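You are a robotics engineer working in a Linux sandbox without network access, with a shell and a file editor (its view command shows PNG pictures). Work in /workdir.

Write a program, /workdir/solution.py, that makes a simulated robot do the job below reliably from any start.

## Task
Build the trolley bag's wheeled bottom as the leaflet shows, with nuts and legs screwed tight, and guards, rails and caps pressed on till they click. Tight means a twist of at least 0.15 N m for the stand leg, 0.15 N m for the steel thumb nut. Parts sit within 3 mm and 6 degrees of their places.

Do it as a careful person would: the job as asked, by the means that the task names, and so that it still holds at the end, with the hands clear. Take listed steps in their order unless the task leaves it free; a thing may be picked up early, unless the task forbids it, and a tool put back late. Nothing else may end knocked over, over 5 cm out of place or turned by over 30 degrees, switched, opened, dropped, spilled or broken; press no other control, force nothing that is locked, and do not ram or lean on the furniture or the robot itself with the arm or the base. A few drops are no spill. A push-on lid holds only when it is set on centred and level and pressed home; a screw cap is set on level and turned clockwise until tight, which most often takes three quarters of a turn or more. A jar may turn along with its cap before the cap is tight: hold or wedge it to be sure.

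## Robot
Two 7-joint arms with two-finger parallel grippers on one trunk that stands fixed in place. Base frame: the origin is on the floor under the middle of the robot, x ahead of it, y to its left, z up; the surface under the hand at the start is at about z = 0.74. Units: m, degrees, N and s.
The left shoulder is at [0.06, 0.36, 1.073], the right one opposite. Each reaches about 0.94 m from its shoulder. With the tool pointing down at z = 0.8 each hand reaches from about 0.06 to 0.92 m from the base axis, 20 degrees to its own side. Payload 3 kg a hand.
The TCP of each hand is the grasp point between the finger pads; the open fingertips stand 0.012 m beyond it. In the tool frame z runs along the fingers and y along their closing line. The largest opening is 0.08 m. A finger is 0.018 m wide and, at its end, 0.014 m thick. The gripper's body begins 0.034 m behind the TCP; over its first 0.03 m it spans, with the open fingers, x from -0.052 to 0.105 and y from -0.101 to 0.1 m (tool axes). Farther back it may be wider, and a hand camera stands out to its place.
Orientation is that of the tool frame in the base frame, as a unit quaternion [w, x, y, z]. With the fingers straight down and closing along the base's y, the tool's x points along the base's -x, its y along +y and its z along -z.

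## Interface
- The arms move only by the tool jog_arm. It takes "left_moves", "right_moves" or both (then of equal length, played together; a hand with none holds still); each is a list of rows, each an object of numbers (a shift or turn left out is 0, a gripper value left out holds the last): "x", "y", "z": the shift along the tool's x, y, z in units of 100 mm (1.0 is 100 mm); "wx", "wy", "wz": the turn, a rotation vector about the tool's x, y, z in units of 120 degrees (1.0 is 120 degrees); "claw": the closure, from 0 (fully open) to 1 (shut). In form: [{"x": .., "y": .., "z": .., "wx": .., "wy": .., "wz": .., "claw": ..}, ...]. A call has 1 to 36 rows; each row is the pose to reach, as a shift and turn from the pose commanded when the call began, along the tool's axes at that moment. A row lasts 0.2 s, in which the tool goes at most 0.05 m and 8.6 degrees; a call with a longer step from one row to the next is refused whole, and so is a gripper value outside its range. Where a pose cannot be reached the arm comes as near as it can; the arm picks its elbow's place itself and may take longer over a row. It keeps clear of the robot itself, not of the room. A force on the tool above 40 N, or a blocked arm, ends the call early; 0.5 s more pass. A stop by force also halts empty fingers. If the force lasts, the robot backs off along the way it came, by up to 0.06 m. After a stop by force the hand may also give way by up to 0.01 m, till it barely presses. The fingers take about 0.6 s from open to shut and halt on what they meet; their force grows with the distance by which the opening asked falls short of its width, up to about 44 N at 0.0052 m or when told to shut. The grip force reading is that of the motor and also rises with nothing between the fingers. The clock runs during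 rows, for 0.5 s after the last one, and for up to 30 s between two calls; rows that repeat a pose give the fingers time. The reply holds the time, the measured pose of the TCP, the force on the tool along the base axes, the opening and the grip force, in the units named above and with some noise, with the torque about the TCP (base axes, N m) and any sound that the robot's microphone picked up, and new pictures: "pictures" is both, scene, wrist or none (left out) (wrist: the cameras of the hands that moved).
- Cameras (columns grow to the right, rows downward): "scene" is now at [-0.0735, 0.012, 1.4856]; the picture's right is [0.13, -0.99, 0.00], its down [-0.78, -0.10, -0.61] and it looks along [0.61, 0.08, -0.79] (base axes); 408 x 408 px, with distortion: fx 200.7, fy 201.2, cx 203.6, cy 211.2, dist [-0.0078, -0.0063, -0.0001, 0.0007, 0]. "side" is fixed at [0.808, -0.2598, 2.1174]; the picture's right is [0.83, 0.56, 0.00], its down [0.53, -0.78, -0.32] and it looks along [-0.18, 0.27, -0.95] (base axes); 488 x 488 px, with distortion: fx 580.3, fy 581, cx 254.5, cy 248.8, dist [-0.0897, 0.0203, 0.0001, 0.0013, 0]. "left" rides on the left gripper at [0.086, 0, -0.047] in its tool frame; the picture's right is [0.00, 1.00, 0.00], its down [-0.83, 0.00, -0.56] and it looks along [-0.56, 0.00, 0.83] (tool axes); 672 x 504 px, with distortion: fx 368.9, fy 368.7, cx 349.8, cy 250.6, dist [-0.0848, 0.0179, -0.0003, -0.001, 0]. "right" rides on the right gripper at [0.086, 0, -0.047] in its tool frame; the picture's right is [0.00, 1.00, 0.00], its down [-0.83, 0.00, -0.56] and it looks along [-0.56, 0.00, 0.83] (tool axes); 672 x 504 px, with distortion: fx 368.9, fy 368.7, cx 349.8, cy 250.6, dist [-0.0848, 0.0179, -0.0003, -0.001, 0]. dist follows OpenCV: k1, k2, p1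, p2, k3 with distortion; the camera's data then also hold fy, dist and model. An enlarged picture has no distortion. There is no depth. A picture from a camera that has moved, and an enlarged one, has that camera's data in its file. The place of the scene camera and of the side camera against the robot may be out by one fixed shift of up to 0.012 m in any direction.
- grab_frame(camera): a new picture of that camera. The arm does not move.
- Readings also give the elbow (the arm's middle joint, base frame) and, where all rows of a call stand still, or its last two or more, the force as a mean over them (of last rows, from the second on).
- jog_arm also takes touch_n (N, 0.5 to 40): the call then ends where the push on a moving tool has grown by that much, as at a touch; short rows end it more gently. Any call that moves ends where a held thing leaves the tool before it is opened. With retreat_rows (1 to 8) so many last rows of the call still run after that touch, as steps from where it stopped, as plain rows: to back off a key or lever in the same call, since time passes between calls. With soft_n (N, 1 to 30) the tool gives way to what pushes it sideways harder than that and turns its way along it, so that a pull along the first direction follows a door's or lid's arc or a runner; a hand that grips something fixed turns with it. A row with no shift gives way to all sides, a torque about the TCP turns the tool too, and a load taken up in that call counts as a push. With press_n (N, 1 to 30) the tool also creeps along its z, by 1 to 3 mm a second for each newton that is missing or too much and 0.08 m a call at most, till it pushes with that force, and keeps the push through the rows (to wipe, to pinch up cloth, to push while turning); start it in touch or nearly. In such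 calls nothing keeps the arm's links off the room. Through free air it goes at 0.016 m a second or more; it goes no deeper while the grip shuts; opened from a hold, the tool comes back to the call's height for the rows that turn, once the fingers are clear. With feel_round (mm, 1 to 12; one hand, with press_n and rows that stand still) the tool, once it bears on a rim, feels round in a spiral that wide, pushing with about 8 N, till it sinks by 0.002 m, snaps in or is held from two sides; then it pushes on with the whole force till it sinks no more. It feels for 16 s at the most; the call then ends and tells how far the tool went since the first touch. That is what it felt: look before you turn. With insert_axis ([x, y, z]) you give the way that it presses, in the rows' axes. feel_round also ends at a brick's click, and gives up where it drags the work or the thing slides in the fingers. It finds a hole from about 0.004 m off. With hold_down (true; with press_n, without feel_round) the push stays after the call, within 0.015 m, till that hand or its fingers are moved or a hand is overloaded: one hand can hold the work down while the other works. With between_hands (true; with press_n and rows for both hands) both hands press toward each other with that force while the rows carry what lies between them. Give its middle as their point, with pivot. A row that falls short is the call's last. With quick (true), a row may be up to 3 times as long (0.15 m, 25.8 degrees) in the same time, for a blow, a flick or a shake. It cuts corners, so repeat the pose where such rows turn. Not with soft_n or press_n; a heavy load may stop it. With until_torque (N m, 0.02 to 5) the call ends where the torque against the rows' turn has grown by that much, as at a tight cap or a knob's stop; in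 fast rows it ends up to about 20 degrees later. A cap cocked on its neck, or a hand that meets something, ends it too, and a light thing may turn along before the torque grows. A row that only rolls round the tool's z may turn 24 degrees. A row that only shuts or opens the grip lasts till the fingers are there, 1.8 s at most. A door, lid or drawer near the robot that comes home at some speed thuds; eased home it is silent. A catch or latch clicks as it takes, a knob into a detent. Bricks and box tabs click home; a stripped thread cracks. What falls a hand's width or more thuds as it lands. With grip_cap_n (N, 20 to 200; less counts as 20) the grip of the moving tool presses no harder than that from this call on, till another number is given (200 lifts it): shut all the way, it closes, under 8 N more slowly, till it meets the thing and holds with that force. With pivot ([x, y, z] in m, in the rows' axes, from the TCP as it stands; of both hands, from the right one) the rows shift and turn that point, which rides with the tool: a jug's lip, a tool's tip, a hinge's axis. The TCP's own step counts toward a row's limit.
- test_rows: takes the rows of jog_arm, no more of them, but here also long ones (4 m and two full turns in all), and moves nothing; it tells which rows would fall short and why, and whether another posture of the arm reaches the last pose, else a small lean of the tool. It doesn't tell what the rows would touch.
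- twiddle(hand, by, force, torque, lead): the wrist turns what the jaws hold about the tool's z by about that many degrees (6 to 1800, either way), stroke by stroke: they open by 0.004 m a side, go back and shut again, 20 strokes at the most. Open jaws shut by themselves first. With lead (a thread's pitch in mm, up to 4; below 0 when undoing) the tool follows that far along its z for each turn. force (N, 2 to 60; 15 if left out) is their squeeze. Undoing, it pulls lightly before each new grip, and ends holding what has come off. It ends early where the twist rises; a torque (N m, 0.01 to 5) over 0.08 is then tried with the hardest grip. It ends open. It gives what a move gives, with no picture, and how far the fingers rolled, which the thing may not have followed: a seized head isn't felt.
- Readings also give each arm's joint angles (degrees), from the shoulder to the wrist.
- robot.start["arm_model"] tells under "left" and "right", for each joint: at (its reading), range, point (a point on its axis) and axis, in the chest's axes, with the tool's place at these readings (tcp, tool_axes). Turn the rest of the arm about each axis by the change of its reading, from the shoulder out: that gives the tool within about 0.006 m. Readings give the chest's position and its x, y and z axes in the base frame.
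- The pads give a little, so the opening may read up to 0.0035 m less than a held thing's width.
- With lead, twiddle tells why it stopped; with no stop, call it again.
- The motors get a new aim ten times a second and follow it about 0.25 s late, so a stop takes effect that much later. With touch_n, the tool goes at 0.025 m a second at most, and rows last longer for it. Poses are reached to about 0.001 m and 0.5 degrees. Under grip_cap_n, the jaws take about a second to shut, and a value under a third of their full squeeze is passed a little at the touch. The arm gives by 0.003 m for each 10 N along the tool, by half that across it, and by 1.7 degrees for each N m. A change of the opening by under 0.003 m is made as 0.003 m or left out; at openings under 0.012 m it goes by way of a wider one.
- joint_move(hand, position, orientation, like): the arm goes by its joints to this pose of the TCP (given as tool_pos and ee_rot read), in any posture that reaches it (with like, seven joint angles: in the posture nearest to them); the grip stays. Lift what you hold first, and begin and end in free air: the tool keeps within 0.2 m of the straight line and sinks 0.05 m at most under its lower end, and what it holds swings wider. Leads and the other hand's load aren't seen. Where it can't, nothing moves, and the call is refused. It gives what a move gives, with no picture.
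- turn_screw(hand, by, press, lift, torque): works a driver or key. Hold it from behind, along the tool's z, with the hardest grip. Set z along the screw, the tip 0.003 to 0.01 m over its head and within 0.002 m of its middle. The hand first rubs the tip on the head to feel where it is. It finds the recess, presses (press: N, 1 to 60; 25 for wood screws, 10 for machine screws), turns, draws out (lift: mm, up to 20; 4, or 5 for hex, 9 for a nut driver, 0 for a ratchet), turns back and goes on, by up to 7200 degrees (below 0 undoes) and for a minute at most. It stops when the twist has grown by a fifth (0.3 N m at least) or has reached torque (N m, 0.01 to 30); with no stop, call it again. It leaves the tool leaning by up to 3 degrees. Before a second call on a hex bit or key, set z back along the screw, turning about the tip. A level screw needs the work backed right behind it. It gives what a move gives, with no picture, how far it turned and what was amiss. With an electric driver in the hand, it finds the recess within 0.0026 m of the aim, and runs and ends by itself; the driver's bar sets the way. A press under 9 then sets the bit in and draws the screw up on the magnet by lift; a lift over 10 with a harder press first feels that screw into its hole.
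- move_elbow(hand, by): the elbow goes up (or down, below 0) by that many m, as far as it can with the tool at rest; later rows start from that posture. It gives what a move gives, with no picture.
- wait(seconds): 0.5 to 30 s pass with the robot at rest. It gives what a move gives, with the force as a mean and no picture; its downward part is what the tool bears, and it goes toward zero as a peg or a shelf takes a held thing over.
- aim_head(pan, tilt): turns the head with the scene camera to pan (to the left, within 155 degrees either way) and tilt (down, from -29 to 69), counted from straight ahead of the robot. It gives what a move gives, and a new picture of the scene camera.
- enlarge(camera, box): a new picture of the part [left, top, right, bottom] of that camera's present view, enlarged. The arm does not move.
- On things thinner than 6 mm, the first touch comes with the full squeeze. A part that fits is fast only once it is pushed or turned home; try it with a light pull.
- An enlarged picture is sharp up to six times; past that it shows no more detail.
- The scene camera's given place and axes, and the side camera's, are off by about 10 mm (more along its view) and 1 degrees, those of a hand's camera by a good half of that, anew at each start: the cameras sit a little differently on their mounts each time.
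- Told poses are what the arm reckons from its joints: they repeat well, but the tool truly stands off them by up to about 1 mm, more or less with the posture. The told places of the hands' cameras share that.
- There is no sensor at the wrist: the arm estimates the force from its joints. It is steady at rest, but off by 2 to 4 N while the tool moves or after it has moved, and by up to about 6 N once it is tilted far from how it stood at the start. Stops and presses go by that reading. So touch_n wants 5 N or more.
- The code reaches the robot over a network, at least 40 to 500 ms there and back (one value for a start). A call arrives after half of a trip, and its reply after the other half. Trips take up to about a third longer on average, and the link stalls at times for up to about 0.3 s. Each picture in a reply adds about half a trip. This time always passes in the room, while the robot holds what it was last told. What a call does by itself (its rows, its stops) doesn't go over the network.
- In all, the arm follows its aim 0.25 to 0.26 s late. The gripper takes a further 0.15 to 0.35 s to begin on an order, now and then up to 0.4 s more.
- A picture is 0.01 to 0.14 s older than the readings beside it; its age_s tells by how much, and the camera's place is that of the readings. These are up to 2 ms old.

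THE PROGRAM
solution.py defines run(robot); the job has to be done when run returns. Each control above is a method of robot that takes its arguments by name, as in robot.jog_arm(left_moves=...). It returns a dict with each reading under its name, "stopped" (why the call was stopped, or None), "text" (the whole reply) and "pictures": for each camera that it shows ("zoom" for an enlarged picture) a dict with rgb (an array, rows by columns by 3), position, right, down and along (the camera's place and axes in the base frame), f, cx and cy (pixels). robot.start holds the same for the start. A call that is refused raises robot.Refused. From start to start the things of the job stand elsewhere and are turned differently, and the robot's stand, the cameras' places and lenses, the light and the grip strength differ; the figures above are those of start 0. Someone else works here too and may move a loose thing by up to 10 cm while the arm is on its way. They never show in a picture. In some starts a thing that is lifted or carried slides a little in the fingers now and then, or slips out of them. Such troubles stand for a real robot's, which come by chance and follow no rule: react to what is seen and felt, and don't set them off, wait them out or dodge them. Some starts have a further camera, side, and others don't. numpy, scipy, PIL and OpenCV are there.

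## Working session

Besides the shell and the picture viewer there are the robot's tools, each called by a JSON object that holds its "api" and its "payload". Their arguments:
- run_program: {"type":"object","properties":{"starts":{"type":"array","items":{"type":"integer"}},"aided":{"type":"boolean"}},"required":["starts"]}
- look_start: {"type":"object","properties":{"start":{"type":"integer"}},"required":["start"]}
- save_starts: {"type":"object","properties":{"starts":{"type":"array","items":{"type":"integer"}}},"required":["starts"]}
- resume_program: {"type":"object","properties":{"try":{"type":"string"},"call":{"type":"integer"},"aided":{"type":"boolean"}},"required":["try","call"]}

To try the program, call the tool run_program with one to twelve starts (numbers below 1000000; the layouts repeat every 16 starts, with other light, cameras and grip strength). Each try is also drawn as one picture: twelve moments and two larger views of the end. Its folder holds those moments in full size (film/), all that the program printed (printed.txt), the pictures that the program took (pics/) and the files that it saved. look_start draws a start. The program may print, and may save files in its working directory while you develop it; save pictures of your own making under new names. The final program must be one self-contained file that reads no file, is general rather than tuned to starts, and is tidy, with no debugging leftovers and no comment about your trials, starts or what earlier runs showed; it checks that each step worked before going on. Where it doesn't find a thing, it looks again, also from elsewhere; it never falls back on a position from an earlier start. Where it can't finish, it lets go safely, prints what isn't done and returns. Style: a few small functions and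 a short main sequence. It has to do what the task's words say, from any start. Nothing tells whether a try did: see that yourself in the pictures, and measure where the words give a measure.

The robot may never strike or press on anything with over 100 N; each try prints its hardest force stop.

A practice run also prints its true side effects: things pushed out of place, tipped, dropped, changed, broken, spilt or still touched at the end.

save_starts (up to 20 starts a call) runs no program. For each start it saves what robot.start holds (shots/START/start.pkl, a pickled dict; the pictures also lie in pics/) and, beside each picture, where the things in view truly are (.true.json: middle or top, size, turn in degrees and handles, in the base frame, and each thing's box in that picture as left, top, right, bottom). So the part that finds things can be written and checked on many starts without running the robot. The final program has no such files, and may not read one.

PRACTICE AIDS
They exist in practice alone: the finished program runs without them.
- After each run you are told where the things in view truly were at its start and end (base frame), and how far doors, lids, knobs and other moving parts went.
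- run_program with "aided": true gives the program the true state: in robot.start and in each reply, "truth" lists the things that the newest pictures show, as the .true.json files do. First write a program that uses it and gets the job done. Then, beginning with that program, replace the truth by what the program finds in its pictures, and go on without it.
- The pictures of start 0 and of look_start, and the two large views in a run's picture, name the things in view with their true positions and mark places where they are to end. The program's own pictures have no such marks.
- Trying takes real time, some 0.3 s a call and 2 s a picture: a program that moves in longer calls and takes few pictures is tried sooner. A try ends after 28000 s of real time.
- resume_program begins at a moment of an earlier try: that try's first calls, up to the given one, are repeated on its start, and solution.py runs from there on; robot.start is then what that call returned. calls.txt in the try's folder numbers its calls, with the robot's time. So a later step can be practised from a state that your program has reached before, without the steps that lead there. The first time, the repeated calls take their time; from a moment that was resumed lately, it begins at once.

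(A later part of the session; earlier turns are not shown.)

```bash
cd /workdir && cat src/a_geometry.py src/b_parts.py
```

```text
"""Builds the wheeled bottom of a trolley bag with two arms.

Every part is a small model of convex solids. The hand cameras find a part by its colour and
outline and measure it by its edges; a planner picks the arm and grasp, and sets the part down
on the way where it has to be turned over or passed on. Lengths are in m unless marked as mm.
"""
from copy import copy
from dataclasses import dataclass, replace
from functools import lru_cache
from itertools import product

import cv2
import numpy as np
from numpy.linalg import inv, norm
from scipy.optimize import least_squares
from scipy.spatial import ConvexHull
from scipy.spatial.transform import Rotation

MM = 0.001
TABLE = 0.74


# ---------------------------------------------------------------- geometry

def shift(x=0.0, y=0.0, z=0.0):
    T = np.eye(4)
    T[:3, 3] = x, y, z
    return T


def twist(v):
    """The pose given by a shift v[:3] and a rotation vector v[3:]."""
    T = shift(*v[:3])
    T[:3, :3] = cv2.Rodrigues(np.array(v[3:], float))[0]
    return T


def untwist(T):
    return np.r_[T[:3, 3], Rotation.from_matrix(T[:3, :3]).as_rotvec()]


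def turn(axis, degrees):
    return twist(np.eye(6)[3 + "xyz".index(axis)] * np.radians(degrees))


def about(point, T):
    """The motion T, made about a point instead of the origin."""
    return shift(*point) @ T @ shift(*-np.asarray(point))


def apply(T, points):
    return np.asarray(points) @ T[:3, :3].T + T[:3, 3]


def angle(a, b):
    return np.degrees(np.arctan2(norm(np.cross(a, b)), np.dot(a, b)))


def ring(r, z, x=0, y=0, n=32):
    a = np.arange(n) * 2 * np.pi / n
    return np.c_[x + r * np.cos(a), y + r * np.sin(a), np.full(n, z)]


def lathe(*profile, x=0, y=0, n=32):
    return np.vstack([ring(r, z, x, y, n) for r, z in profile])


def slab(length, width, r, z0, z1, x=0):
    """A plate with rounded corners."""
    a = np.radians(np.add.outer(np.arange(4) * 90, np.linspace(0, 90, 6))).ravel()
    u = x + np.repeat([1, -1, -1, 1], 6) * (length / 2 - r) + r * np.cos(a)
    v = np.repeat([1, 1, -1, -1], 6) * (width / 2 - r) + r * np.sin(a)
    return np.vstack([np.c_[u, v, np.full(24, z)] for z in (z0, z1)])


def prism(profile, y0, y1):
    return np.array([(x, y, z) for x, z in profile for y in (y0, y1)], float)


def box(x0, x1, y0, y1, z0, z1):
    return prism(product((x0, x1), (z0, z1)), y0, y1)


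def lattice(x0, x1, y0, y1, z0, z1, step):
    """Points on the faces of a box."""
    axes = [np.linspace(a, b, int(np.ceil((b - a) / step)) + 1) for a, b in ((x0, x1), (y0, y1), (z0, z1))]
    points = np.array(list(product(*axes)))
    return points[((points == (x0, y0, z0)) | (points == (x1, y1, z1))).any(1)]


def pin(x, y, r, z0, z1):
    return lathe((r, z0), (r, z1 - 2), (r - 1, z1), x=x, y=y, n=16)


def paired(*solids):
    """The solids together with their copies half a turn about z."""
    return [s * (k, k, 1) for s in solids for k in (1, -1)]


class Shape:
    """Convex solids and circles (x, y, z, radius, facing), all in mm, with points along their edges.

    Shiny solids take up room, but their outline is not relied on.
    """

    def __init__(self, solids, circles=(), shiny=(), step=2.5):
        hulls = [ConvexHull(np.asarray(s, float) * MM) for s in [*solids, *shiny]]
        self.solids = [h.points[h.vertices] for h in hulls]
        self.planes = [np.unique(h.equations.round(7), axis=0) for h in hulls]
        self.corners = np.vstack(self.solids)
        self.middle = (self.corners.min(0) + self.corners.max(0)) / 2
        rows = np.array([row for h in hulls[:len(solids)] for row in self.edge_points(h, step * MM)])
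        rows = rows[~self.seams(rows[:, :3], rows[:, 6:9], rows[:, 9:])]
        rims = [np.r_[(p * r + (x, y, z)) * MM, np.cross((0, 0, 1), p) * r * MM * np.pi / 8, 0, 0, up, 0, 0, up]
                for x, y, z, r, up in circles for p in ring(1, 0, n=16)]
        self.points, self.spans, self.left, self.right = np.split(np.vstack([rows, *rims]), 4, axis=1)
        self.sharp = (np.sum(self.left * self.right, 1) < 0.8) | (np.arange(len(self.points)) >= len(rows))

    @staticmethod
    def edge_points(hull, step):
        """Rows of a point, the piece of edge it stands for, and the normals of the two faces there."""
        for face, neighbours in enumerate(hull.neighbors):
            for k, other in enumerate(neighbours):
                left, right = hull.equations[[face, other], :3]
                if face < other and left @ right < 0.9999:
                    a, b = hull.points[np.delete(hull.simplices[face], k)]
                    n = max(1, round(norm(b - a) / step))
                    yield from (np.r_[a + (b - a) * (i + 0.5) / n, (b - a) / n, left, right] for i in range(n))

    def holds(self, points):
        return np.any([(points @ p[:, :3].T + p[:, 3]).max(1) < 0 for p in self.planes], axis=0)

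    def seams(self, points, left, right):
        """Which edge points lie where two solids join without a crease."""
        across = 0.3 * MM * (left - right)
        return (self.holds(points + across) | self.holds(points - across)) & ~self.holds(
            points + 0.3 * MM * (left + right))

    def hides(self, points, eye, grow=-0.1 * MM):
        hidden = np.zeros(len(points), bool)
        for p in self.planes:
            near, far = points @ p[:, :3].T + p[:, 3] - grow, p[:, :3] @ eye + p[:, 3] - grow
            t = near / (near - far + 1e-12)
            hidden |= np.where(near > far, t, 0).max(1).clip(0) < np.where(near < far, t, 1).min(1).clip(None, 1)
        return hidden

    def visible(self, eye):
        """The indices of the outline and crease points that show from the eye."""
        sight = eye - self.points
        left, right = np.sum(sight * self.left, 1) > 0, np.sum(sight * self.right, 1) > 0
        i = np.flatnonzero((left != right) | (left & self.sharp))
        return i[~self.hides(self.points[i], eye)]


# ---------------------------------------------------------------- the kit (mm)

SIGNS = list(product((1, -1), repeat=2))
LEG_STUDS = [(-76, 108), (-76, -108)]
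CRADLE_STUDS = [(x, y) for y in (108, -108) for x in (87, -13)]
HANDLE_PINS = [(-58, 54), (-58, -54)]
RAIL_PINS = [(x, y) for x in (80, 44) for y in (45, -45)]
BASE_HEIGHT, BOARD_HEIGHT = 27.7 * MM, 8 * MM

STUDS = [(x, y, 17.9) for x, y in LEG_STUDS] + [(x, y, 13.9) for x, y in CRADLE_STUDS]
BASE = Shape([np.vstack([slab(214.5 - 2 * d, 289.5 - 2 * d, 17.8 - d, -24.5, -z, x=1.8)
                         for d, z in ((0, 3.9), (0.52, 1.95), (1.95, 0.52), (3.9, 0))])]
             + [pin(x, y, 3.9, 0, 13) for x, y in HANDLE_PINS] + [pin(x, y, 2.9, 0, 11.5) for x, y in RAIL_PINS],
             [(x, y, z, 3, 1) for x, y, z in STUDS], [pin(x, y, 4, 0, z - 0.1) for x, y, z in STUDS], step=4)

HORN = [(4.6, 29.1), (19.8, 29.1), (17.5, 40.4), (7.1, 40.4), (4.6, 36.4)]
CRADLE = Shape([slab(128, 52, 10, 0, 4)] + paired(
    prism([(-26, 4), (26, 4), (19.8, 29.1), (-19.8, 29.1)], 12.5, 22.5), prism(HORN, 12.5, 22.5),
    prism(HORN, -22.5, -12.5), pin(-12.5, 18, 2.7, 40.4, 48.5)), [(x, 0, 4, 4.7, 1) for x in (50, -50)])
NUT = Shape([lathe((12.3, 0), (12.3, 12))], [(0, 0, 12, 4.2, 1), (0, 0, 0, 4.2, -1)])
PLATE = Shape([slab(134, 58, 8, 0, 4)], [(45 * a, 18 * b, 4, 3.7, 1) for a, b in SIGNS])
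RAIL = Shape([slab(123, 14, 5.8, 0, 12.5)], [(x, 0, 0, 3, -1) for x in (45, -45)])
HANDLE = Shape([box(-28, 28, -9.7, 9.7, 19.6, 27.2)] + paired(
    slab(26, 24, 5, 0, 4.3, x=54), prism([(28, 27.2), (25, 19.6), (42.4, 4.3), (35.4, 0.5)], -9.7, 9.7)),
    [(x, 0, 4.3, 4.7, 1) for x in (54, -54)])
CAP = Shape([lathe((9.4, 0), (9.4, 9.9), (7.1, 12.5))], [(0, 0, 0, 4, -1)])
COLLAR = Shape([lathe((18, 0), (18, 7.3), (16.5, 8.8))], [(0, 0, 8.8, 4.6, 1), (0, 0, 0, 4.6, -1)])
LEG = Shape([lathe((13.8, 0), (13.8, 44.2)), lathe((12.5, 44.2), (12.5, 49.5), (11.7, 51.5), (9.7, 52.3))],
            [(0, 0, 0, 4.3, -1)])
WHEEL = Shape([lathe(*[(r, k * z) for k in (1, -1) for r, z in ((27, 4.7), (25.9, 6.8), (23.2, 10.4))]),
               lathe((3.3, -22), (3.3, 22), n=16)], [(0, 0, 10.4 * k, 18, k) for k in (1, -1)])
GUARD = Shape(paired(slab(72, 52, 8, 0, 8.5).clip((-36, 12.5, 0)), box(28.3, 36, -12.5, 12.5, 0, 8.5)),
              [(-12.5 * k, 18 * k, z, 3, up) for k in (1, -1) for z, up in ((8.5, 1), (0, -1))])


@dataclass(eq=False)
class Kind:
    """A kind of part and how it is handled."""
    name: str
    shape: Shape
    colour: str
    rests: tuple  # the rolls about its x axis in which it can lie; it is mounted in the first
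    holds: tuple  # ways to grip it: (height of the contact, closing direction, width, fingertips' overlap past it)
    lead: float  # how far above its seat it meets what guides it
    round: bool = False
    finish: str = ""
    thumbs: tuple = ()  # places on its top where a fingertip presses it home


KINDS = {k.name: k for k in (
    Kind("cradle", CRADLE, "grey", (0, 90, 180), ((25, 0, 45, 9),), 14),
    Kind("nut", NUT, "grey", (0, 90), ((6, 0, 24.6, 5),), 10, True, "screw"),
    Kind("kick plate", PLATE, "grey", (0,), ((2, 0, 58, 5),), 11.5),
    Kind("rail", RAIL, "grey", (0, 90, 180), ((6.5, 0, 14, 5),), 7.5, False, "click", ((45, 0, 12.5), (-45, 0, 12.5))),
    Kind("handle", HANDLE, "teal", (0, 90), ((23.5, 0, 19.4, 9),), 13),
    Kind("cap", CAP, "red", (0, 90, 180), ((6, 0, 18.8, 4.5),), 8.7, True, "click", ((0, 0, 12.5),)),
    Kind("collar", COLLAR, "red", (0, 90, 180), ((4.4, 0, 36, 3.4),), 18, True),
    Kind("leg", LEG, "grey", (0, 90, 180), ((36, 0, 27.6, 9),), 9, True, "screw"),
    Kind("wheel", WHEEL, "orange", (90, 30), ((16, 0, 20.8, 6),), 19, True),
    Kind("guard", GUARD, "red", (0, 180), ((4.3, 0, 52, 3.3), (4.3, 90, 72, 3.3)), 19, False, "click",
         ((-12.5, 22, 8.5), (12.5, -22, 8.5))))}
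SHELL = Kind("base", BASE, "grey", (0,), (), 0)


@dataclass(eq=False)
class Part:
    kind: Kind
    pose: np.ndarray
    trust: float = 1.0

    @property
    def shape(self):
        return self.kind.shape

    @property
    def middle(self):
        return apply(self.pose, self.shape.middle)


def leaflet():
    """The parts in the order of the leaflet, each with its pose in the base's axes."""
    def at(name, spots, z, yaw=0):
        kind = KINDS[name]
        return [Part(kind, shift(x * MM, y * MM, z * MM) @ turn("z", yaw) @ turn("x", kind.rests[0])) for x, y in spots]

    cradles = [(37, 108), (37, -108)]
    return (at("cradle", cradles, 0) + at("nut", CRADLE_STUDS, 4) + at("kick plate", [(62, 0)], 0, 90)
            + at("rail", [(80, 0), (44, 0)], 4, 90) + at("handle", [(-58, 0)], 0, 90) + at("cap", HANDLE_PINS, 4.3)
            + at("collar", LEG_STUDS, 0) + at("leg", LEG_STUDS, 8.8) + at("wheel", cradles, 32.4)
            + at("guard", cradles, 40.4))


# ---------------------------------------------------------------- the hand (mm, tool axes)

def fingers(opening, spare=0):
    """The shape of the two fingers at an opening given in m."""
    y, w = opening / MM / 2, 9.5 + spare
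    tip = box(-w, w, y - spare, y + 14 + spare, -9, 12 + spare)
    shank = np.vstack([box(-w, w, y + 8, y + 14 + spare, -9, 8), box(-w - 2, w + 2, y + 10, y + 27 + spare, -36, -29)])
    return Shape(paired(tip, shank), step=99)


@lru_cache(maxsize=None)
def hand_points(width):
    """Points all over the hand, with its fingers opened to pass a thing of this width in mm."""
    y = min(width / 2 + 3.5, 40)
    finger = [lattice(-9, 9, y, y + 14, -9, 12, 2), lattice(-10, 10, y + 8, y + 19, -19, -9, 4),
              lattice(-11, 11, y + 10, y + 26, -34, -19, 4)]
    body = [lattice(-23, 23, -103, 103, -110, -33.5, 7), lattice(-54, -22, -19, 19, -84, -41, 7),
            lattice(78, 108, -24, 24, -85, -49, 7), lattice(-48, 48, -48, 48, -200, -110, 12),
            lattice(-65, 65, -65, 65, -280, -160, 16)]
    return np.vstack(paired(*finger) + body) * MM


PADS = Shape([box(-9.35, 8.15, 40.3 * k, 49.85 * k, -4.7, 10.65) for k in (1, -1)], step=1)
DOWN = turn("y", 180)
CAMERA = shift(0.086, 0, -0.047) @ turn("y", -34.22) @ turn("z", 90)
```

```bash
cd /workdir && cat src/c_vision.py
```

```text
# ---------------------------------------------------------------- seeing

# Colours as (log red/green, log blue/green), counted from the colour of the mat.
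COLOURS = {"mat": (0, 0), "board": (0.52, -0.07), "grey": (0.35, 0.17), "red": (1.2, 0.23), "orange": (0.95, -0.42),
           "teal": (-0.25, 0.2), "yellow": (0.5, -0.8)}
WIDE = (14, 12, 9, 6, 4, 3, 2, 2)
CELL = 1.5 * MM
ORIGIN = np.array([0.1, -0.78])
GRID = np.stack(np.meshgrid(np.arange(720), np.arange(1040), indexing="ij"), -1) * CELL + ORIGIN


def cells(points):
    """The grid cells under the points, as an index for any map of the table."""
    ij = np.rint((np.asarray(points)[..., :2] - ORIGIN) / CELL).astype(int).clip(0, np.array(GRID.shape[:2]) - 1)
    return ij[..., 0], ij[..., 1]


def disc(radius):
    return cv2.getStructuringElement(cv2.MORPH_ELLIPSE, (2 * round(radius / CELL) + 1,) * 2)


def grown(mask, by):
    """A mask with its border moved out, or in for a length below 0."""
    return (cv2.dilate if by > 0 else cv2.erode)(mask.astype(np.uint8), disc(abs(by))) > 0


def blur(image, sigma):
    return cv2.GaussianBlur(image.astype(np.float32), (0, 0), sigma)


def camera_pose(picture):
    T = shift(*picture["position"])
    T[:3, :3] = Rotation.from_matrix(np.c_[picture["right"], picture["down"], picture["along"]]).as_matrix()
    return T


class View:
    """A picture with its camera's pose, and the things (shape, pose) known to stand in front of others."""

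    def __init__(self, picture, screens=()):
        self.pose = self.told = camera_pose(picture)
        self.focal = np.array([picture["f"], picture["fy"]])
        self.centre, self.distortion = np.array([picture["cx"], picture["cy"]]), picture["dist"]
        self.screens = list(screens)
        self.rgb = picture["rgb"]
        self.image = blur(np.sqrt(self.rgb + 10.0), 0.8)
        self.grain = 2 * np.median(norm(self.image[:, 2:] - self.image[:, :-2], axis=2)) + 0.1

    @property
    def eye(self):
        return self.pose[:3, 3]

    def unscreened(self):
        view = copy(self)
        view.screens = []
        return view

    def pixels(self, points):
        """Where points given in the camera's axes appear."""
        x, y = (points[:, :2] / points[:, 2:].clip(MM)).clip(-1.3, 1.3).T
        k1, k2, p1, p2, _ = self.distortion
        r = x * x + y * y
        g = 1 + k1 * r + k2 * r * r
        bent = np.c_[x * g + 2 * p1 * x * y + p2 * (r + 2 * x * x), y * g + 2 * p2 * x * y + p1 * (r + 2 * y * y)]
        return bent * self.focal + self.centre

    def project(self, points):
        return self.pixels(apply(inv(self.pose), points))

    def inside(self, uv):
        return ((uv > 2) & (uv < np.array(self.rgb.shape[1::-1]) - 3)).all(-1)

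    def outline(self, shape, T):
        """The edge points of a thing that show: in its own axes, as pixels, their normals and lengths."""
        i = shape.visible(apply(inv(T), self.eye))
        for other, S in self.screens:
            i = i[~other.hides(apply(inv(S) @ T, shape.points[i]), apply(inv(S), self.eye), 1.2 * MM)]
        uv = self.project(apply(T, shape.points[i]))
        along = 10 * (self.project(apply(T, shape.points[i] + shape.spans[i] / 10)) - uv)
        length = norm(along, axis=1) + 1e-9
        keep = self.inside(uv)
        return shape.points[i][keep], uv[keep], (along[:, ::-1] * (-1, 1) / length[:, None])[keep], length[keep]

    def edges(self, uv, normal, reach):
        """How far along each normal the nearest strong edge lies, and its clearness from 0 to 1."""
        if not len(uv):
            return np.zeros(0), np.zeros(0)
        k = np.arange(-reach - 1, reach + 1.01, 0.5)
        at = (uv[:, None] + k[:, None] * normal[:, None]).astype(np.float32)
        line = cv2.remap(self.image, at, None, cv2.INTER_CUBIC, borderMode=cv2.BORDER_REPLICATE)
        g = norm(line[:, 2:] - line[:, :-2], axis=2)
        peak = (g[:, 1:-1] >= g[:, 2:]) & (g[:, 1:-1] > g[:, :-2])
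        j = np.argmax(peak * np.sqrt(g[:, 1:-1]) * np.exp(-(k[2:-2] / reach) ** 2), 1) + 1
        a, b, c = (g[np.arange(len(uv)), j + d] for d in (-1, 0, 1))
        offset = k[j + 1] + (0.25 * (a - c) / np.minimum(a - 2 * b + c, -1e-6)).clip(-0.5, 0.5)
        return offset, peak.any(1) * b * b / (b * b + self.grain ** 2)

    def agreement(self, shape, T):
        """The share of a thing's outline that the picture bears out, and that outline's length in pixels."""
        _, uv, normal, length = self.outline(shape, T)
        offset, clear = self.edges(uv, normal, 2)
        return length @ (clear * np.exp(-offset ** 2 / 1.5)) / (length.sum() + 10), length.sum()

    def slide(self, shape, T, reach, across=(0, 0, 1)):
        """The pose shifted in a plane, by up to reach pixels, to where its outline fits best."""
        _, uv, normal, length = self.outline(shape, T)
        gx, gy = (cv2.Sobel(self.image, -1, *d, scale=1 / 8) for d in ((1, 0), (0, 1)))
        maps = []
        for a in np.arange(8) * np.pi / 8:
            g = np.sum((gx * np.cos(a) + gy * np.sin(a)) ** 2, 2)
            maps.append(np.pad(blur(g / (g + 4 * self.grain ** 2), 1), reach))
        votes = np.zeros((2 * reach + 1,) * 2)
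        for (u, v), n, w in zip(np.rint(uv).astype(int), normal, length):
            votes += w * maps[round(np.arctan2(n[1], n[0]) * 8 / np.pi) % 8][v:v + len(votes), u:u + len(votes)]
        step = np.array(np.unravel_index(votes.argmax(), votes.shape))[::-1] - reach if len(uv) else np.zeros(2)
        sight = apply(T, shape.middle) - self.eye
        moved = sight + self.pose[:3, :2] @ (step / self.focal) * (sight @ self.pose[:3, 2])
        return shift(*moved * (sight @ across) / (moved @ across) - sight) @ T

    def colour_map(self, white, z):
        """The colour's index (-1 where unseen) and the brightness of each cell of the plane at height z."""
        logs = np.log(blur(self.rgb, 0.9) + 6)
        chroma = logs[..., [0, 2]] - logs[..., 1:2] - white
        index = np.argmin([norm(chroma - c, axis=2) for c in COLOURS.values()], 0).astype(np.float32)
        for shape, T in self.screens:
            for solid in shape.solids:
                hull = cv2.convexHull(self.project(apply(T, solid)).astype(np.int32))
                cv2.fillConvexPoly(index, hull, -1)
                cv2.polylines(index, [hull], True, -1, 7)
        at = self.project(np.c_[GRID.reshape(-1, 2), np.full(GRID.size // 2, z)]).reshape(GRID.shape).astype(np.float32)
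        return (cv2.remap(index, at, None, cv2.INTER_NEAREST, borderValue=-1),
                cv2.remap(logs.mean(2), at, None, cv2.INTER_LINEAR))


def mat_colour(view):
    """The chroma of the green mat in this camera, which serves as its white balance."""
    logs = np.log(blur(view.rgb, 1.5) + 6).reshape(-1, 3)
    chroma = logs[:, [0, 2]] - logs[:, 1:2]
    centre = np.array([-0.38, -0.12])
    for radius in (0.25, 0.15, 0.1):
        near = norm(chroma - centre, axis=1) < radius
        centre = np.median(chroma[near], 0) if near.any() else centre
    return centre


def adjust(sights, spread, reaches):
    """Fits numbers x, each within about its spread, till shapes lie on the pictures' edges.

    sights(x) lists triples of a view, a shape and that shape's pose in the camera's axes.
    """
    spread = np.asarray(spread, float)
    x = np.zeros(len(spread))
    for reach in reaches:
        found = []
        for view, shape, T in sights(x):
            points, uv, normal, length = view.outline(shape, view.pose @ T)
            offset, clear = view.edges(uv, normal, reach)
            found.append((points, uv + offset[:, None] * normal, normal, clear * np.minimum(length, 5) / 5))

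        def misses(x):
            return np.concatenate([np.sum((view.pixels(apply(T, points)) - edge) * normal, 1)
                                   for (view, _, T), (points, edge, normal, _) in zip(sights(x), found)])

        miss = misses(x)
        slope = np.stack([(misses(x + 1e-3 * d) - miss) * 1e3 for d in np.diag(spread)], 1)
        step = np.zeros(len(x))
        for scale in (reach, reach / 2, reach / 4):
            weight = np.concatenate([f[3] for f in found]) / (1 + ((miss + slope @ step) / scale) ** 2) / scale ** 2
            step = -np.linalg.solve(slope.T * weight @ slope + np.eye(len(x)), slope.T * weight @ miss + x / spread)
        x = x + step * spread
    return x


def fit(shape, T, views, spread, reaches=(5, 4, 3, 2, 2)):
    """The pose near T that matches the views best; spread: mm along, then degrees about, the bench's axes."""
    middle = apply(T, shape.middle)

    def moved(x):
        return about(middle, twist(x)) @ T

    spread = np.r_[np.array(spread[:3]) * MM, np.radians(spread[3:])] + 1e-6
    return moved(adjust(lambda x: [(v, shape, inv(v.pose) @ moved(x)) for v in views], spread, reaches))


def levelled(T):
    """The nearest pose whose z axis is upright."""
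    return shift(*T[:3, 3]) @ turn("z", np.degrees(np.arctan2(T[1, 0] - T[0, 1], T[0, 0] + T[1, 1])))


def hand_eye(views, base):
    """The error of a hand camera's mount, and the base's pose, from views of the base and the open fingers."""
    marks = np.array([(*p, 0) for p in LEG_STUDS + CRADLE_STUDS]) * MM
    x, seen, base = np.zeros(12), [], levelled(base)
    spread = np.array([0.006] * 3 + [0.01] * 3 + [0.02] * 3 + [1e-5, 1e-5, 0.05])

    def misses(x):
        rows = [(apply(v.told @ twist(x[:6]) @ T, marks) - apply(base @ twist(x[6:]), marks)) / norm(T[:3, 3]) / 0.002
                for v, T in seen]
        return np.r_[np.ravel(rows), x / spread]

    for view in views:
        view.pose = view.told @ twist(x[:6])
        T = fit(BASE, view.slide(BASE, base @ twist(x[6:]), 30), [view], (10, 10, 10, 0.7, 0.7, 2), WIDE)
        seen.append((view, inv(view.pose) @ T))
        x = least_squares(misses, x, x_scale=spread, loss="soft_l1").x

    def sights(d):
        error = twist(x[:6] + d[:6])
        return ([(v, BASE, inv(v.told @ error) @ base @ twist(x[6:] + d[6:])) for v in views]
                + [(v.unscreened(), PADS, inv(CAMERA @ error)) for v in views])

    x = x + adjust(sights, spread, (6, 4, 3, 2, 2))
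    return twist(x[:6]), base @ twist(x[6:])


def evidence(shape, T, views):
    """How much outline, in pixels, speaks for a pose, less what speaks against it."""
    return sum((share - 0.4) * length for share, length in (v.agreement(shape, T) for v in views))


def resting(shape, roll, yaw, x, y, z):
    """The pose of a shape, rolled about its length and turned, that rests on height z with its middle at x, y."""
    T = turn("z", yaw) @ turn("x", roll)
    return shift(*(x, y) - apply(T, shape.middle)[:2], z - apply(T, shape.corners)[:, 2].min()) @ T


def shadow(shape, T, eye, z, border):
    """A shape's silhouette on the plane at height z, as a small mask and the grid cell of its corner."""
    solids = [apply(T, s) - eye for s in shape.solids]
    spots = [(eye[:2] + s[:, :2] * (z - eye[2]) / s[:, 2:] - ORIGIN) / CELL for s in solids]
    corner = np.vstack(spots).min(0).astype(int) - border
    mask = np.zeros(np.vstack(spots).max(0).astype(int) - corner + border + 2, np.uint8)
    for s in spots:
        cv2.fillConvexPoly(mask, cv2.convexHull(np.rint((s - corner)[:, ::-1] * 8).astype(np.int32)), 1, 8, 3)
    return mask, corner


def guesses(kind, blob, eye, z, ground):
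    """Resting poses of a kind, as (score, pose), whose silhouette covers some of a blob and little else."""
    cell = np.argwhere(blob)
    spot = cell.mean(0) * CELL + ORIGIN
    border = max(3, round(0.1 * np.ptp(kind.shape.corners[:, 1]) / CELL))
    found = []
    for roll in kind.rests:
        tries = []
        for yaw in [0] if kind.round and roll % 180 == 0 else range(0, 180, 10):
            T = resting(kind.shape, roll, yaw, *spot, ground[cells(spot)])
            mask, corner = shadow(kind.shape, T, eye, z, border + 1)
            if mask.sum() > 2.5 * len(cell):
                continue
            rim = cv2.dilate(mask, disc(border * CELL)) - mask
            low = (cell.min(0) - np.array(mask.shape) // 2).clip(0)
            high = np.maximum(cell.max(0) + np.array(mask.shape) // 2, low + mask.shape)
            window = np.pad(blob, ((0, 300), (0, 300)))[low[0]:high[0], low[1]:high[1]].astype(np.float32)
            score = cv2.matchTemplate(window, np.float32(mask / mask.sum() - rim / rim.sum()), cv2.TM_CCORR)
            step = (low + np.unravel_index(score.argmax(), score.shape) - corner) * CELL
            at = spot + step * (eye[2] - apply(T, kind.shape.middle)[2]) / (eye[2] - z)
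            tries += [(score.max(), resting(kind.shape, roll, yaw + flip, *at, ground[cells(at)]))
                      for flip in ((0, 180) if roll % 180 else (0,))]
        found += sorted(tries, key=lambda t: -t[0])[:4 if roll % 180 else 2]
    return found


def blobs(mask, least):
    n, labels, stats, _ = cv2.connectedComponentsWithStats(
        cv2.morphologyEx(mask.astype(np.uint8), cv2.MORPH_OPEN, np.ones((2, 2)), anchor=(0, 0)))
    return [labels == k for k in range(1, n) if stats[k, 4] * CELL ** 2 > least]


def stamp(shape, T, eye, z):
    """A shape's silhouette on the plane at height z, as a map of the whole table."""
    mask, corner = shadow(shape, T, eye, z, 0)
    move = np.float32([[1, 0, corner[1]], [0, 1, corner[0]]])
    return cv2.warpAffine(mask, move, GRID.shape[1::-1], flags=cv2.INTER_NEAREST)


def find_base(view, white):
    """The pose of the base in a view from high up, or None."""
    z = TABLE + BASE_HEIGHT
    grey = view.colour_map(white, z)[0] == list(COLOURS).index("grey")
    grey = grown(grown(grey, -15 * MM), 15 * MM)
    floor = np.full(grey.shape, z + BASE.corners[:, 2].min())
    poses = [T @ turn("z", flip) for blob in blobs(grey, 0.03) for score, T in guesses(SHELL, blob, view.eye, z, floor)
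             if score > 0.6 for flip in (0, 180)]
    poses = [fit(BASE, T, [view], (20, 20, 10, 0.5, 0.5, 8), WIDE) for T in poses]
    best = max(poses, key=lambda T: evidence(BASE, T, [view]), default=None)
    return best if poses and view.agreement(BASE, best)[0] > 0.35 else None


def tidied(kind, T):
    """The same pose, with a round part turned about its axis so that its x axis lies level."""
    if kind.round and abs(T[2, 2]) < 0.9999:
        return T @ turn("z", np.degrees(np.arctan2(-T[2, 0], T[2, 1])))
    return T


def identify(blob, kinds, view, z, ground):
    """The part that explains a blob best, or None."""
    tries = [(score, kind, T) for kind in kinds for score, T in guesses(kind, blob, view.eye, z, ground)]
    least = max([0.45] + [t[0] - 0.2 for t in tries])
    ranked = []
    for score, kind, T in (t for t in tries if t[0] > least):
        leans = [twist((0, 0, 0, *p)) for p in ring(0.4, 0, n=5)] if kind.round and T[2, 2] > 0.9 else []
        for lean in [np.eye(4)] + leans:
            S = fit(kind.shape, about(apply(T, kind.shape.middle), lean) @ T, [view], (4, 4, 2, 8, 8, 8))
            share, length = view.agreement(kind.shape, S)
            ranked.append(((share - 0.3) * length * score, Part(kind, S, share)))
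    return max(ranked, key=lambda r: r[0])[1] if ranked else None


def detect(view, masks, kinds, z, ground):
    """The parts of these kinds that show in a view, given a mask of the table for each colour."""
    parts = []
    for colour in sorted({k.colour for k in kinds}):
        todo = blobs(masks[colour], 130 * MM ** 2)
        while todo:
            blob = todo.pop()
            part = identify(blob, [k for k in kinds if k.colour == colour], view, z, ground)
            if part and part.trust > 0.35:
                parts.append(part)
                rest = blob & ~grown(stamp(part.shape, part.pose, view.eye, z), 2 * CELL)
                todo += blobs(rest, 200 * MM ** 2) if rest.sum() < 0.9 * blob.sum() else []
    return parts


def raise_relief(heights, shape, T):
    """Enters the upper side of a shape into a map of heights."""
    for solid, planes in zip(shape.solids, shape.planes):
        i, j = cells(apply(T, solid))
        window = np.s_[i.min():i.max() + 1, j.min():j.max() + 1]
        p = planes @ inv(T)
        z = -(GRID[window] @ p[:, :2].T + p[:, 3] - 0.3 * MM) / np.where(abs(p[:, 2]) < 1e-6, 1e-6, p[:, 2])
        top, bottom = z[..., p[:, 2] > -1e-6].min(2), z[..., p[:, 2] <= -1e-6].max(2)
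        heights[window] = np.maximum(heights[window], np.where(top > bottom, top - 0.3 * MM, 0))


class Bench:
    """What is known of the table: the base, the boards, the loose parts and those that are mounted."""
    LEVEL = TABLE + 12 * MM

    def __init__(self, base):
        self.base = base
        self.loose, self.mounted = [], []
        self.mat, self.board = np.zeros((2, *GRID.shape[:2]), np.float32)

    def things(self):
        """The mounted parts as (shape, pose); their own poses are kept in the base's axes."""
        return [(p.shape, self.base @ p.pose) for p in self.mounted]

    def footprint(self, shape, T):
        return stamp(shape, T, T[:3, 3] + (0, 0, 99), TABLE)

    def on_mat(self):
        seen = cv2.findNonZero(grown(self.mat > 0, -4 * MM).astype(np.uint8))
        return cv2.fillConvexPoly(np.zeros(self.mat.shape, np.uint8), cv2.convexHull(seen), 1) > 0

    def clutter(self):
        """Where something other than the kit, such as the leaflet, stands on the mat."""
        free = (self.mat + self.board > 0) | ~self.on_mat() | grown(self.footprint(BASE, self.base), 15 * MM)
        for part in self.loose:
            free |= self.footprint(part.shape, part.pose) > 0
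        return grown(grown(~grown(grown(free, -2 * CELL), 2 * CELL), -40 * MM), 40 * MM)

    def ground(self):
        """The height of what a loose part would lie on, cell by cell."""
        board = blur(self.board * self.on_mat(), 5) > blur(self.mat, 5)
        return np.where(self.footprint(BASE, self.base), self.base[2, 3], TABLE + BOARD_HEIGHT * board)

    def heights(self, without=None):
        """The height of everything on the table, cell by cell."""
        depth = cv2.distanceTransform(self.clutter().astype(np.uint8), cv2.DIST_L2, 3) * CELL
        heights = self.ground() + np.where(depth > 0, 0.04 + 3 * depth, 0)
        for shape, T in [(BASE, self.base)] + self.things() + [(p.shape, p.pose) for p in self.loose if p is not without]:
            raise_relief(heights, shape, T)
        return heights

    def masks(self, view, white):
        """For each colour, the cells where the view shows something of that colour that may be a part."""
        index, light = view.colour_map(white, self.LEVEL)
        seen = {name: index == k for k, name in enumerate(COLOURS)}
        self.mat += seen["mat"]
        self.board += seen["board"]
        base = stamp(BASE, self.base, view.eye, self.LEVEL)
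        level = (light * 40).astype(np.uint8)
        stands_out = cv2.absdiff(level, cv2.medianBlur(level, 61)) > 8
        seen["grey"] &= self.on_mat() & ~grown(base, 3 * MM) | stands_out & grown(base, -12 * MM)
        return seen
```

```bash
cd /workdir && cat src/d_motion.py src/e_plan.py src/z_dev.py
```

```text
# ---------------------------------------------------------------- moving

def tool_pose(position, yaw, pitch=0, roll=0):
    return shift(*position) @ turn("z", yaw) @ turn("y", pitch) @ turn("x", roll) @ DOWN


class Arm:
    """One arm with its hand camera. Poses are in the bench's axes, which calibration ties to the arm's own."""

    def __init__(self, robot, side):
        self.robot, self.side = robot, side
        self.sign = 1 if side == "left" else -1
        self.shoulder = np.array([0.06, 0.36 * self.sign, 1.073])
        self.reading = robot.start
        self.frame, self.sag, self.mount_error = np.eye(4), np.eye(4), np.eye(4)
        self.white = None

    def read(self, name):
        return self.reading[f"{self.side}_{name}"]

    @property
    def pose(self):
        T = shift(*self.read("tool_pos"))
        T[:3, :3] = Rotation.from_quat(np.roll(self.read("ee_rot"), -1)).as_matrix()
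        return self.sag @ self.frame @ T

    @property
    def opening(self):
        return self.read("grip_width")

    def bearing(self, point):
        return np.degrees(np.arctan2(*(point - self.shoulder)[1::-1]))

    def angles(self, T):
        """Yaw, pitch and roll of a tool pose, the yaw counted within the wrist's range."""
        yaw, pitch, roll = Rotation.from_matrix((T @ DOWN)[:3, :3]).as_euler("ZYX", degrees=True)
        middle = self.bearing(T[:3, 3]) - 45 * self.sign
        return np.array([middle + (yaw - middle + 180) % 360 - 180, pitch, roll])

    def strain(self, T):
        """How awkward a pose is: 0 is easy, and over 1 is out of reach."""
        wrist = T[:3, 3] - 0.207 * T[:3, 2] - self.shoulder
        across = wrist - wrist @ T[:3, 2] * T[:3, 2]
        stretch = norm(wrist - 0.088 * across / norm(across))
        spin = abs(self.angles(T)[0] - self.bearing(T[:3, 3]) + 45 * self.sign)
        return max(0, (stretch - 0.66) / 0.048, (0.3 - stretch) / 0.1, (spin - 110) / 45)

    def rows(self, poses):
        rows = []
        for T in poses:
            v = untwist(inv(self.pose) @ T)
            rows.append(dict(zip(("x", "y", "z", "wx", "wy", "wz"), [*v[:3] * 10, *np.degrees(v[3:]) / 120])))
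        return rows

    def jog(self, rows, **options):
        """Plays rows and returns why they were stopped, or None."""
        self.reading = self.robot.jog_arm(**{f"{self.side}_moves": rows}, **options)
        note(self, rows, options)  #DEV
        return self.reading["stopped"]

    def line(self, start, end, step=0.045):
        """Poses from start to end, near enough to one another to serve as rows."""
        a, b = np.r_[start[:3, 3], self.angles(start)], np.r_[end[:3, 3], self.angles(end)]
        n = int(max(norm(b[:3] - a[:3]) / step, np.abs(b[3:] - a[3:]).sum() / 8)) + 1
        return [tool_pose(p[:3], *p[3:]) for p in np.linspace(a, b, n + 1)[1:]]

    def go(self, *corners, step=0.045, **options):
        """Moves along straight lines through the corners."""
        path = [T for a, b in zip((self.pose, *corners), corners) for T in self.line(a, b, step)]
        for k in range(0, len(path), 21):
            stopped = self.jog(self.rows(path[k:k + 21]), **options)
            if stopped:
                return stopped
        return None

    def settle(self, T):
        """Takes up what a move has left undone; the arm moves in whole mm along the base's axes."""
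        for _ in range(3):
            miss = (T[:3, 3] - self.pose[:3, 3]) / MM
            step = np.where(abs(miss) > 0.6, np.rint(miss), 0) * MM
            aim = (T if norm(untwist(inv(self.pose) @ T)[3:]) > 0.01 else self.pose).copy()
            aim[:3, 3] = self.pose[:3, 3] + step
            if np.allclose(aim, self.pose) or self.go(aim):
                break
        return norm(self.pose[:3, 3] - T[:3, 3]) < 2 * MM

    def travel(self, T, height):
        """Goes up to the height, across, and down to T."""
        over = [shift(z=max(0, height - S[2, 3])) @ S for S in (self.pose, T)]
        return self.go(*over, T)

    def grip(self, opening):
        self.jog([{"claw": float(np.clip(1 - opening / 0.08, 0, 1))}])

    def look(self, screens=()):
        """A new picture. The camera's told place is steadier than the tool's, so the tool's is tied to it."""
        self.reading = {**self.reading, **self.robot.grab_frame(camera=self.side)}
        view = View(self.reading["pictures"][self.side])
        view.told = self.frame @ view.told
        view.pose = view.told @ self.mount_error
        view.tool = view.told @ inv(CAMERA)
        self.sag = shift(*view.tool[:3, 3] - self.pose[:3, 3]) @ self.sag
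        view.screens = [(fingers(self.opening, 4 if self.white is None else 0.5), view.tool), *screens]
        keep(self, view)  #DEV
        return view

    def vantage(self, target, distance, pitch=25, swing=0):
        """An easy tool pose from which the camera sees the target, from about as steeply as asked, or None."""
        poses = []
        for less, more in product((0, 12, 25, 40), (0, 30, -30)):
            T = tool_pose((0, 0, 0), self.bearing(target) + swing + more, pitch - less)
            poses.append(shift(*target - apply(T @ CAMERA, (0, -0.12 * distance, distance))) @ T)
        return min(poses, key=lambda T: max(self.strain(T), 0.7))

    def park(self):
        self.travel(tool_pose((0.36, 0.56 * self.sign, 1.0), 20 * self.sign), 0.95)


# ---------------------------------------------------------------- planning

LEANS = (0, 12, 20, 28, 36, 44, 52, 62, 70, 90, 110, 118, 128, 136, 144, 152, 160, 180)
SPOTS = [(x, y) for x in (-6, -88, -150, 60) for y in (0, 50, -50)] + [(-150, 110), (-150, -110)]


@dataclass(eq=False)
class Grasp:
    tool: np.ndarray  # the tool's pose in the part's axes
    width: float
    cost: float


@dataclass(eq=False)
class Move:
    """An arm takes a part with a grasp and puts it at a goal; stroke is how far it can turn it there."""
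    cost: float
    arm: Arm
    grasp: Grasp
    spin: np.ndarray  # the turn about its own axis that brings a round part under the grasp
    goal: np.ndarray
    stroke: float = 0


@lru_cache(maxsize=None)
def grasps(kind):
    upright = turn("x", -kind.rests[0])
    leans = sorted({k * lean for lean in LEANS for k in (1, -1) if kind.round or lean < 40})
    return [Grasp(upright @ shift(z=z * MM) @ turn("z", yaw) @ turn("y", lean) @ DOWN @ shift(z=(over - less - 12) * MM),
                  width, abs(lean) / 15 + less / 2 + 3 * n)
            for n, (z, yaw, width, over) in enumerate(kind.holds) for lean in leans for less in (0, 1, 2, 3) if less < over]


def spins(kind):
    """The turns that leave a part looking the same and standing the same way."""
    stance = turn("x", kind.rests[0])
    step = 15 if kind.round and kind.rests[0] == 0 else 180
    return [inv(stance) @ turn("z", a) @ stance for a in range(0, 360, step)]


def tilt(kind, T):
    """How far a part is from standing as it does when mounted."""
    return angle((T @ turn("x", -kind.rests[0]))[:3, 2], (0, 0, 1))


class Planner:
    """Chooses arms and grasps for one part among the other things on the bench."""

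    def __init__(self, arms, bench, part):
        self.arms, self.bench, self.kind = arms, bench, part.kind
        self.heights = bench.heights(without=part)
        self.margins = [(cv2.dilate(self.heights, disc(m * CELL)), cost) for m, cost in ((3, 0), (1, 1.5), (0, 5))]

    def cost(self, arm, part_pose, grasp):
        """What it costs an arm to stand at a grasp; infinite where it cannot."""
        tool = part_pose @ grasp.tool
        if tool[2, 2] > -0.3 or abs(tool[2, 1]) > 0.62:
            return np.inf
        strain = max(arm.strain(tool), arm.strain(shift(z=0.08) @ tool))
        if strain > 1:
            return np.inf
        points = apply(tool, hand_points(grasp.width))
        under = cells(points)
        room = next((cost for heights, cost in self.margins if (points[:, 2] - heights[under]).min() > 0.6 * MM), np.inf)
        return room + 3 * strain ** 2 + abs(arm.angles(tool)[0] - arm.bearing(tool[:3, 3])) / 120

    def picks(self, pose):
        """The best way for each arm to take the part from a pose with each grasp."""
        for arm, grasp in product(self.arms, grasps(self.kind)):
            cost, spin = min(((self.cost(arm, pose @ s, grasp), s) for s in spins(self.kind)), key=lambda c: c[0])
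            if cost < np.inf:
                yield Move(cost + grasp.cost, arm, grasp, spin, pose)

    def mounting(self, pick, seat):
        """The pick carried on to the seat, with the widest stroke there for a part that is screwed on."""
        poses = [seat @ s for s in spins(self.kind)]
        costs = np.array([self.cost(pick.arm, T, pick.grasp) for T in poses])
        moves = []
        for steps in range(3, 11) if self.kind.finish == "screw" else [0]:
            swept = np.max([np.roll(costs, k) for k in range(steps + 1)], 0)
            moves.append(replace(pick, cost=pick.cost + swept.min() + (8 / steps if steps else 0),
                                 goal=poses[swept.argmin()], stroke=15 * steps))
        return min(moves, key=lambda m: m.cost)

    def direct(self, pose, seat):
        """The best move from a pose straight to the seat, or None."""
        best = None
        for pick in sorted(self.picks(pose), key=lambda m: m.cost):
            if best and best.cost < pick.cost:
                break
            move = self.mounting(pick, seat) if (seat @ pick.grasp.tool)[2, 2] < -0.75 else None
            best = move if move and move.cost < (best.cost if best else np.inf) else best
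        return best

    def stands(self, roll):
        """Free and flat places for the part, rolled so, each as a list of its poses there."""
        ground, shape = self.bench.ground(), self.kind.shape
        for spot in SPOTS:
            x, y, _ = apply(self.bench.base, np.array([*spot, 0]) * MM)
            z = ground[cells((x, y))]
            poses = [resting(shape, roll, yaw, x, y, z) for yaw in range(0, 360, 15)]
            yield [T for T in poses if abs(self.margins[0][0][cells(apply(T, shape.points))] - z).max() < MM]

    def set_down(self, pose, seat, roll):
        """The best move to a place from where the part, rolled so, can go on; or None."""
        picks = list(self.picks(pose))
        moves = []
        for poses in self.stands(roll):
            poses = [T for T in poses if norm(untwist(inv(pose) @ T)[:3]) > 0.02 or tilt(self.kind, pose) > 1]
            moves += sorted((replace(p, cost=p.cost + self.cost(p.arm, T, p.grasp), goal=T) for p in picks for T in poses),
                            key=lambda m: m.cost)[:3]
        for move in sorted((m for m in moves if m.cost < np.inf), key=lambda m: m.cost):
            if roll != self.kind.rests[0] or self.direct(move.goal, seat):
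                return move
        return None

    def next_move(self, pose, seat):
        """The next move for the part, and whether it ends on the seat."""
        move = self.direct(pose, seat) if tilt(self.kind, pose) < 0.1 else None
        if move:
            return move, True
        move = self.set_down(pose, seat, self.kind.rests[0])
        if not move and self.kind.round and tilt(self.kind, pose) > 120:
            move = self.set_down(pose, seat, 90)
        return move, False


def overlay(v,items,sc=2,crop=None,gain=1.3):
    im=cv2.resize((255*(v.rgb[...,::-1]/255.)**(1/gain)).astype(np.uint8),None,fx=sc,fy=sc,interpolation=cv2.INTER_CUBIC)
    allp=[np.zeros((0,2))]
    for sh,T,*txt in items:
        uv=(v.outline(sh,T)[1]+0.5)*sc-0.5; allp.append(uv)
        for p in uv: cv2.circle(im,(int(p[0]*16),int(p[1]*16)),10,(0,255,255),-1,cv2.LINE_AA,4)
        if txt and len(uv): cv2.putText(im,txt[0],tuple(int(a) for a in uv.min(0)),0,0.45,(255,255,255),1)
    a=np.vstack(allp)
    if crop is not None and len(a):
        lo=np.maximum(a.min(0)-crop,0).astype(int); hi=(a.max(0)+crop).astype(int)
        im=im[lo[1]:hi[1],lo[0]:hi[0]]
    return im

import pickle as _pk
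np.set_printoptions(suppress=True,linewidth=200,legacy='1.25')
LOG=[]; SHOTS=[0]; TAG=['']
def log(*a):
    with open('log.txt','a') as f: print(*a,file=f)
def note(arm,rows,options):
    r=arm.reading
    extra=[l[:260] for l in r['text'].split('\n') if l and not l.startswith(('left_','right_','left j','right j','chest','head','time'))]
    log('   .',r['time_s'],arm.side[0],len(rows),options or '',(arm.pose[:3,3]*1e3).round(1),arm.angles(arm.pose).round(1),arm.read('contact_force'),arm.read('wrist_torque')[2],arm.opening,*extra)
def keep(arm,view):
    SHOTS[0]+=1; p=dict(arm.reading['pictures'][arm.side]); p.update(side=arm.side,frame=arm.frame,mount_error=arm.mount_error,tool=arm.pose,opening=arm.opening,white=arm.white,tag=TAG[0])
    view.n=SHOTS[0]; _pk.dump(p,open(f'p{SHOTS[0]:03d}.pkl','wb')); log('   picture',SHOTS[0],TAG[0])
def reload(path):
    p=_pk.load(open(path,'rb')); v=View(p); v.told=p['frame']@v.told; v.pose=v.told@p['mount_error']; v.tool=p['tool']; v.opening=p['opening']; v.p=p
    return v
```

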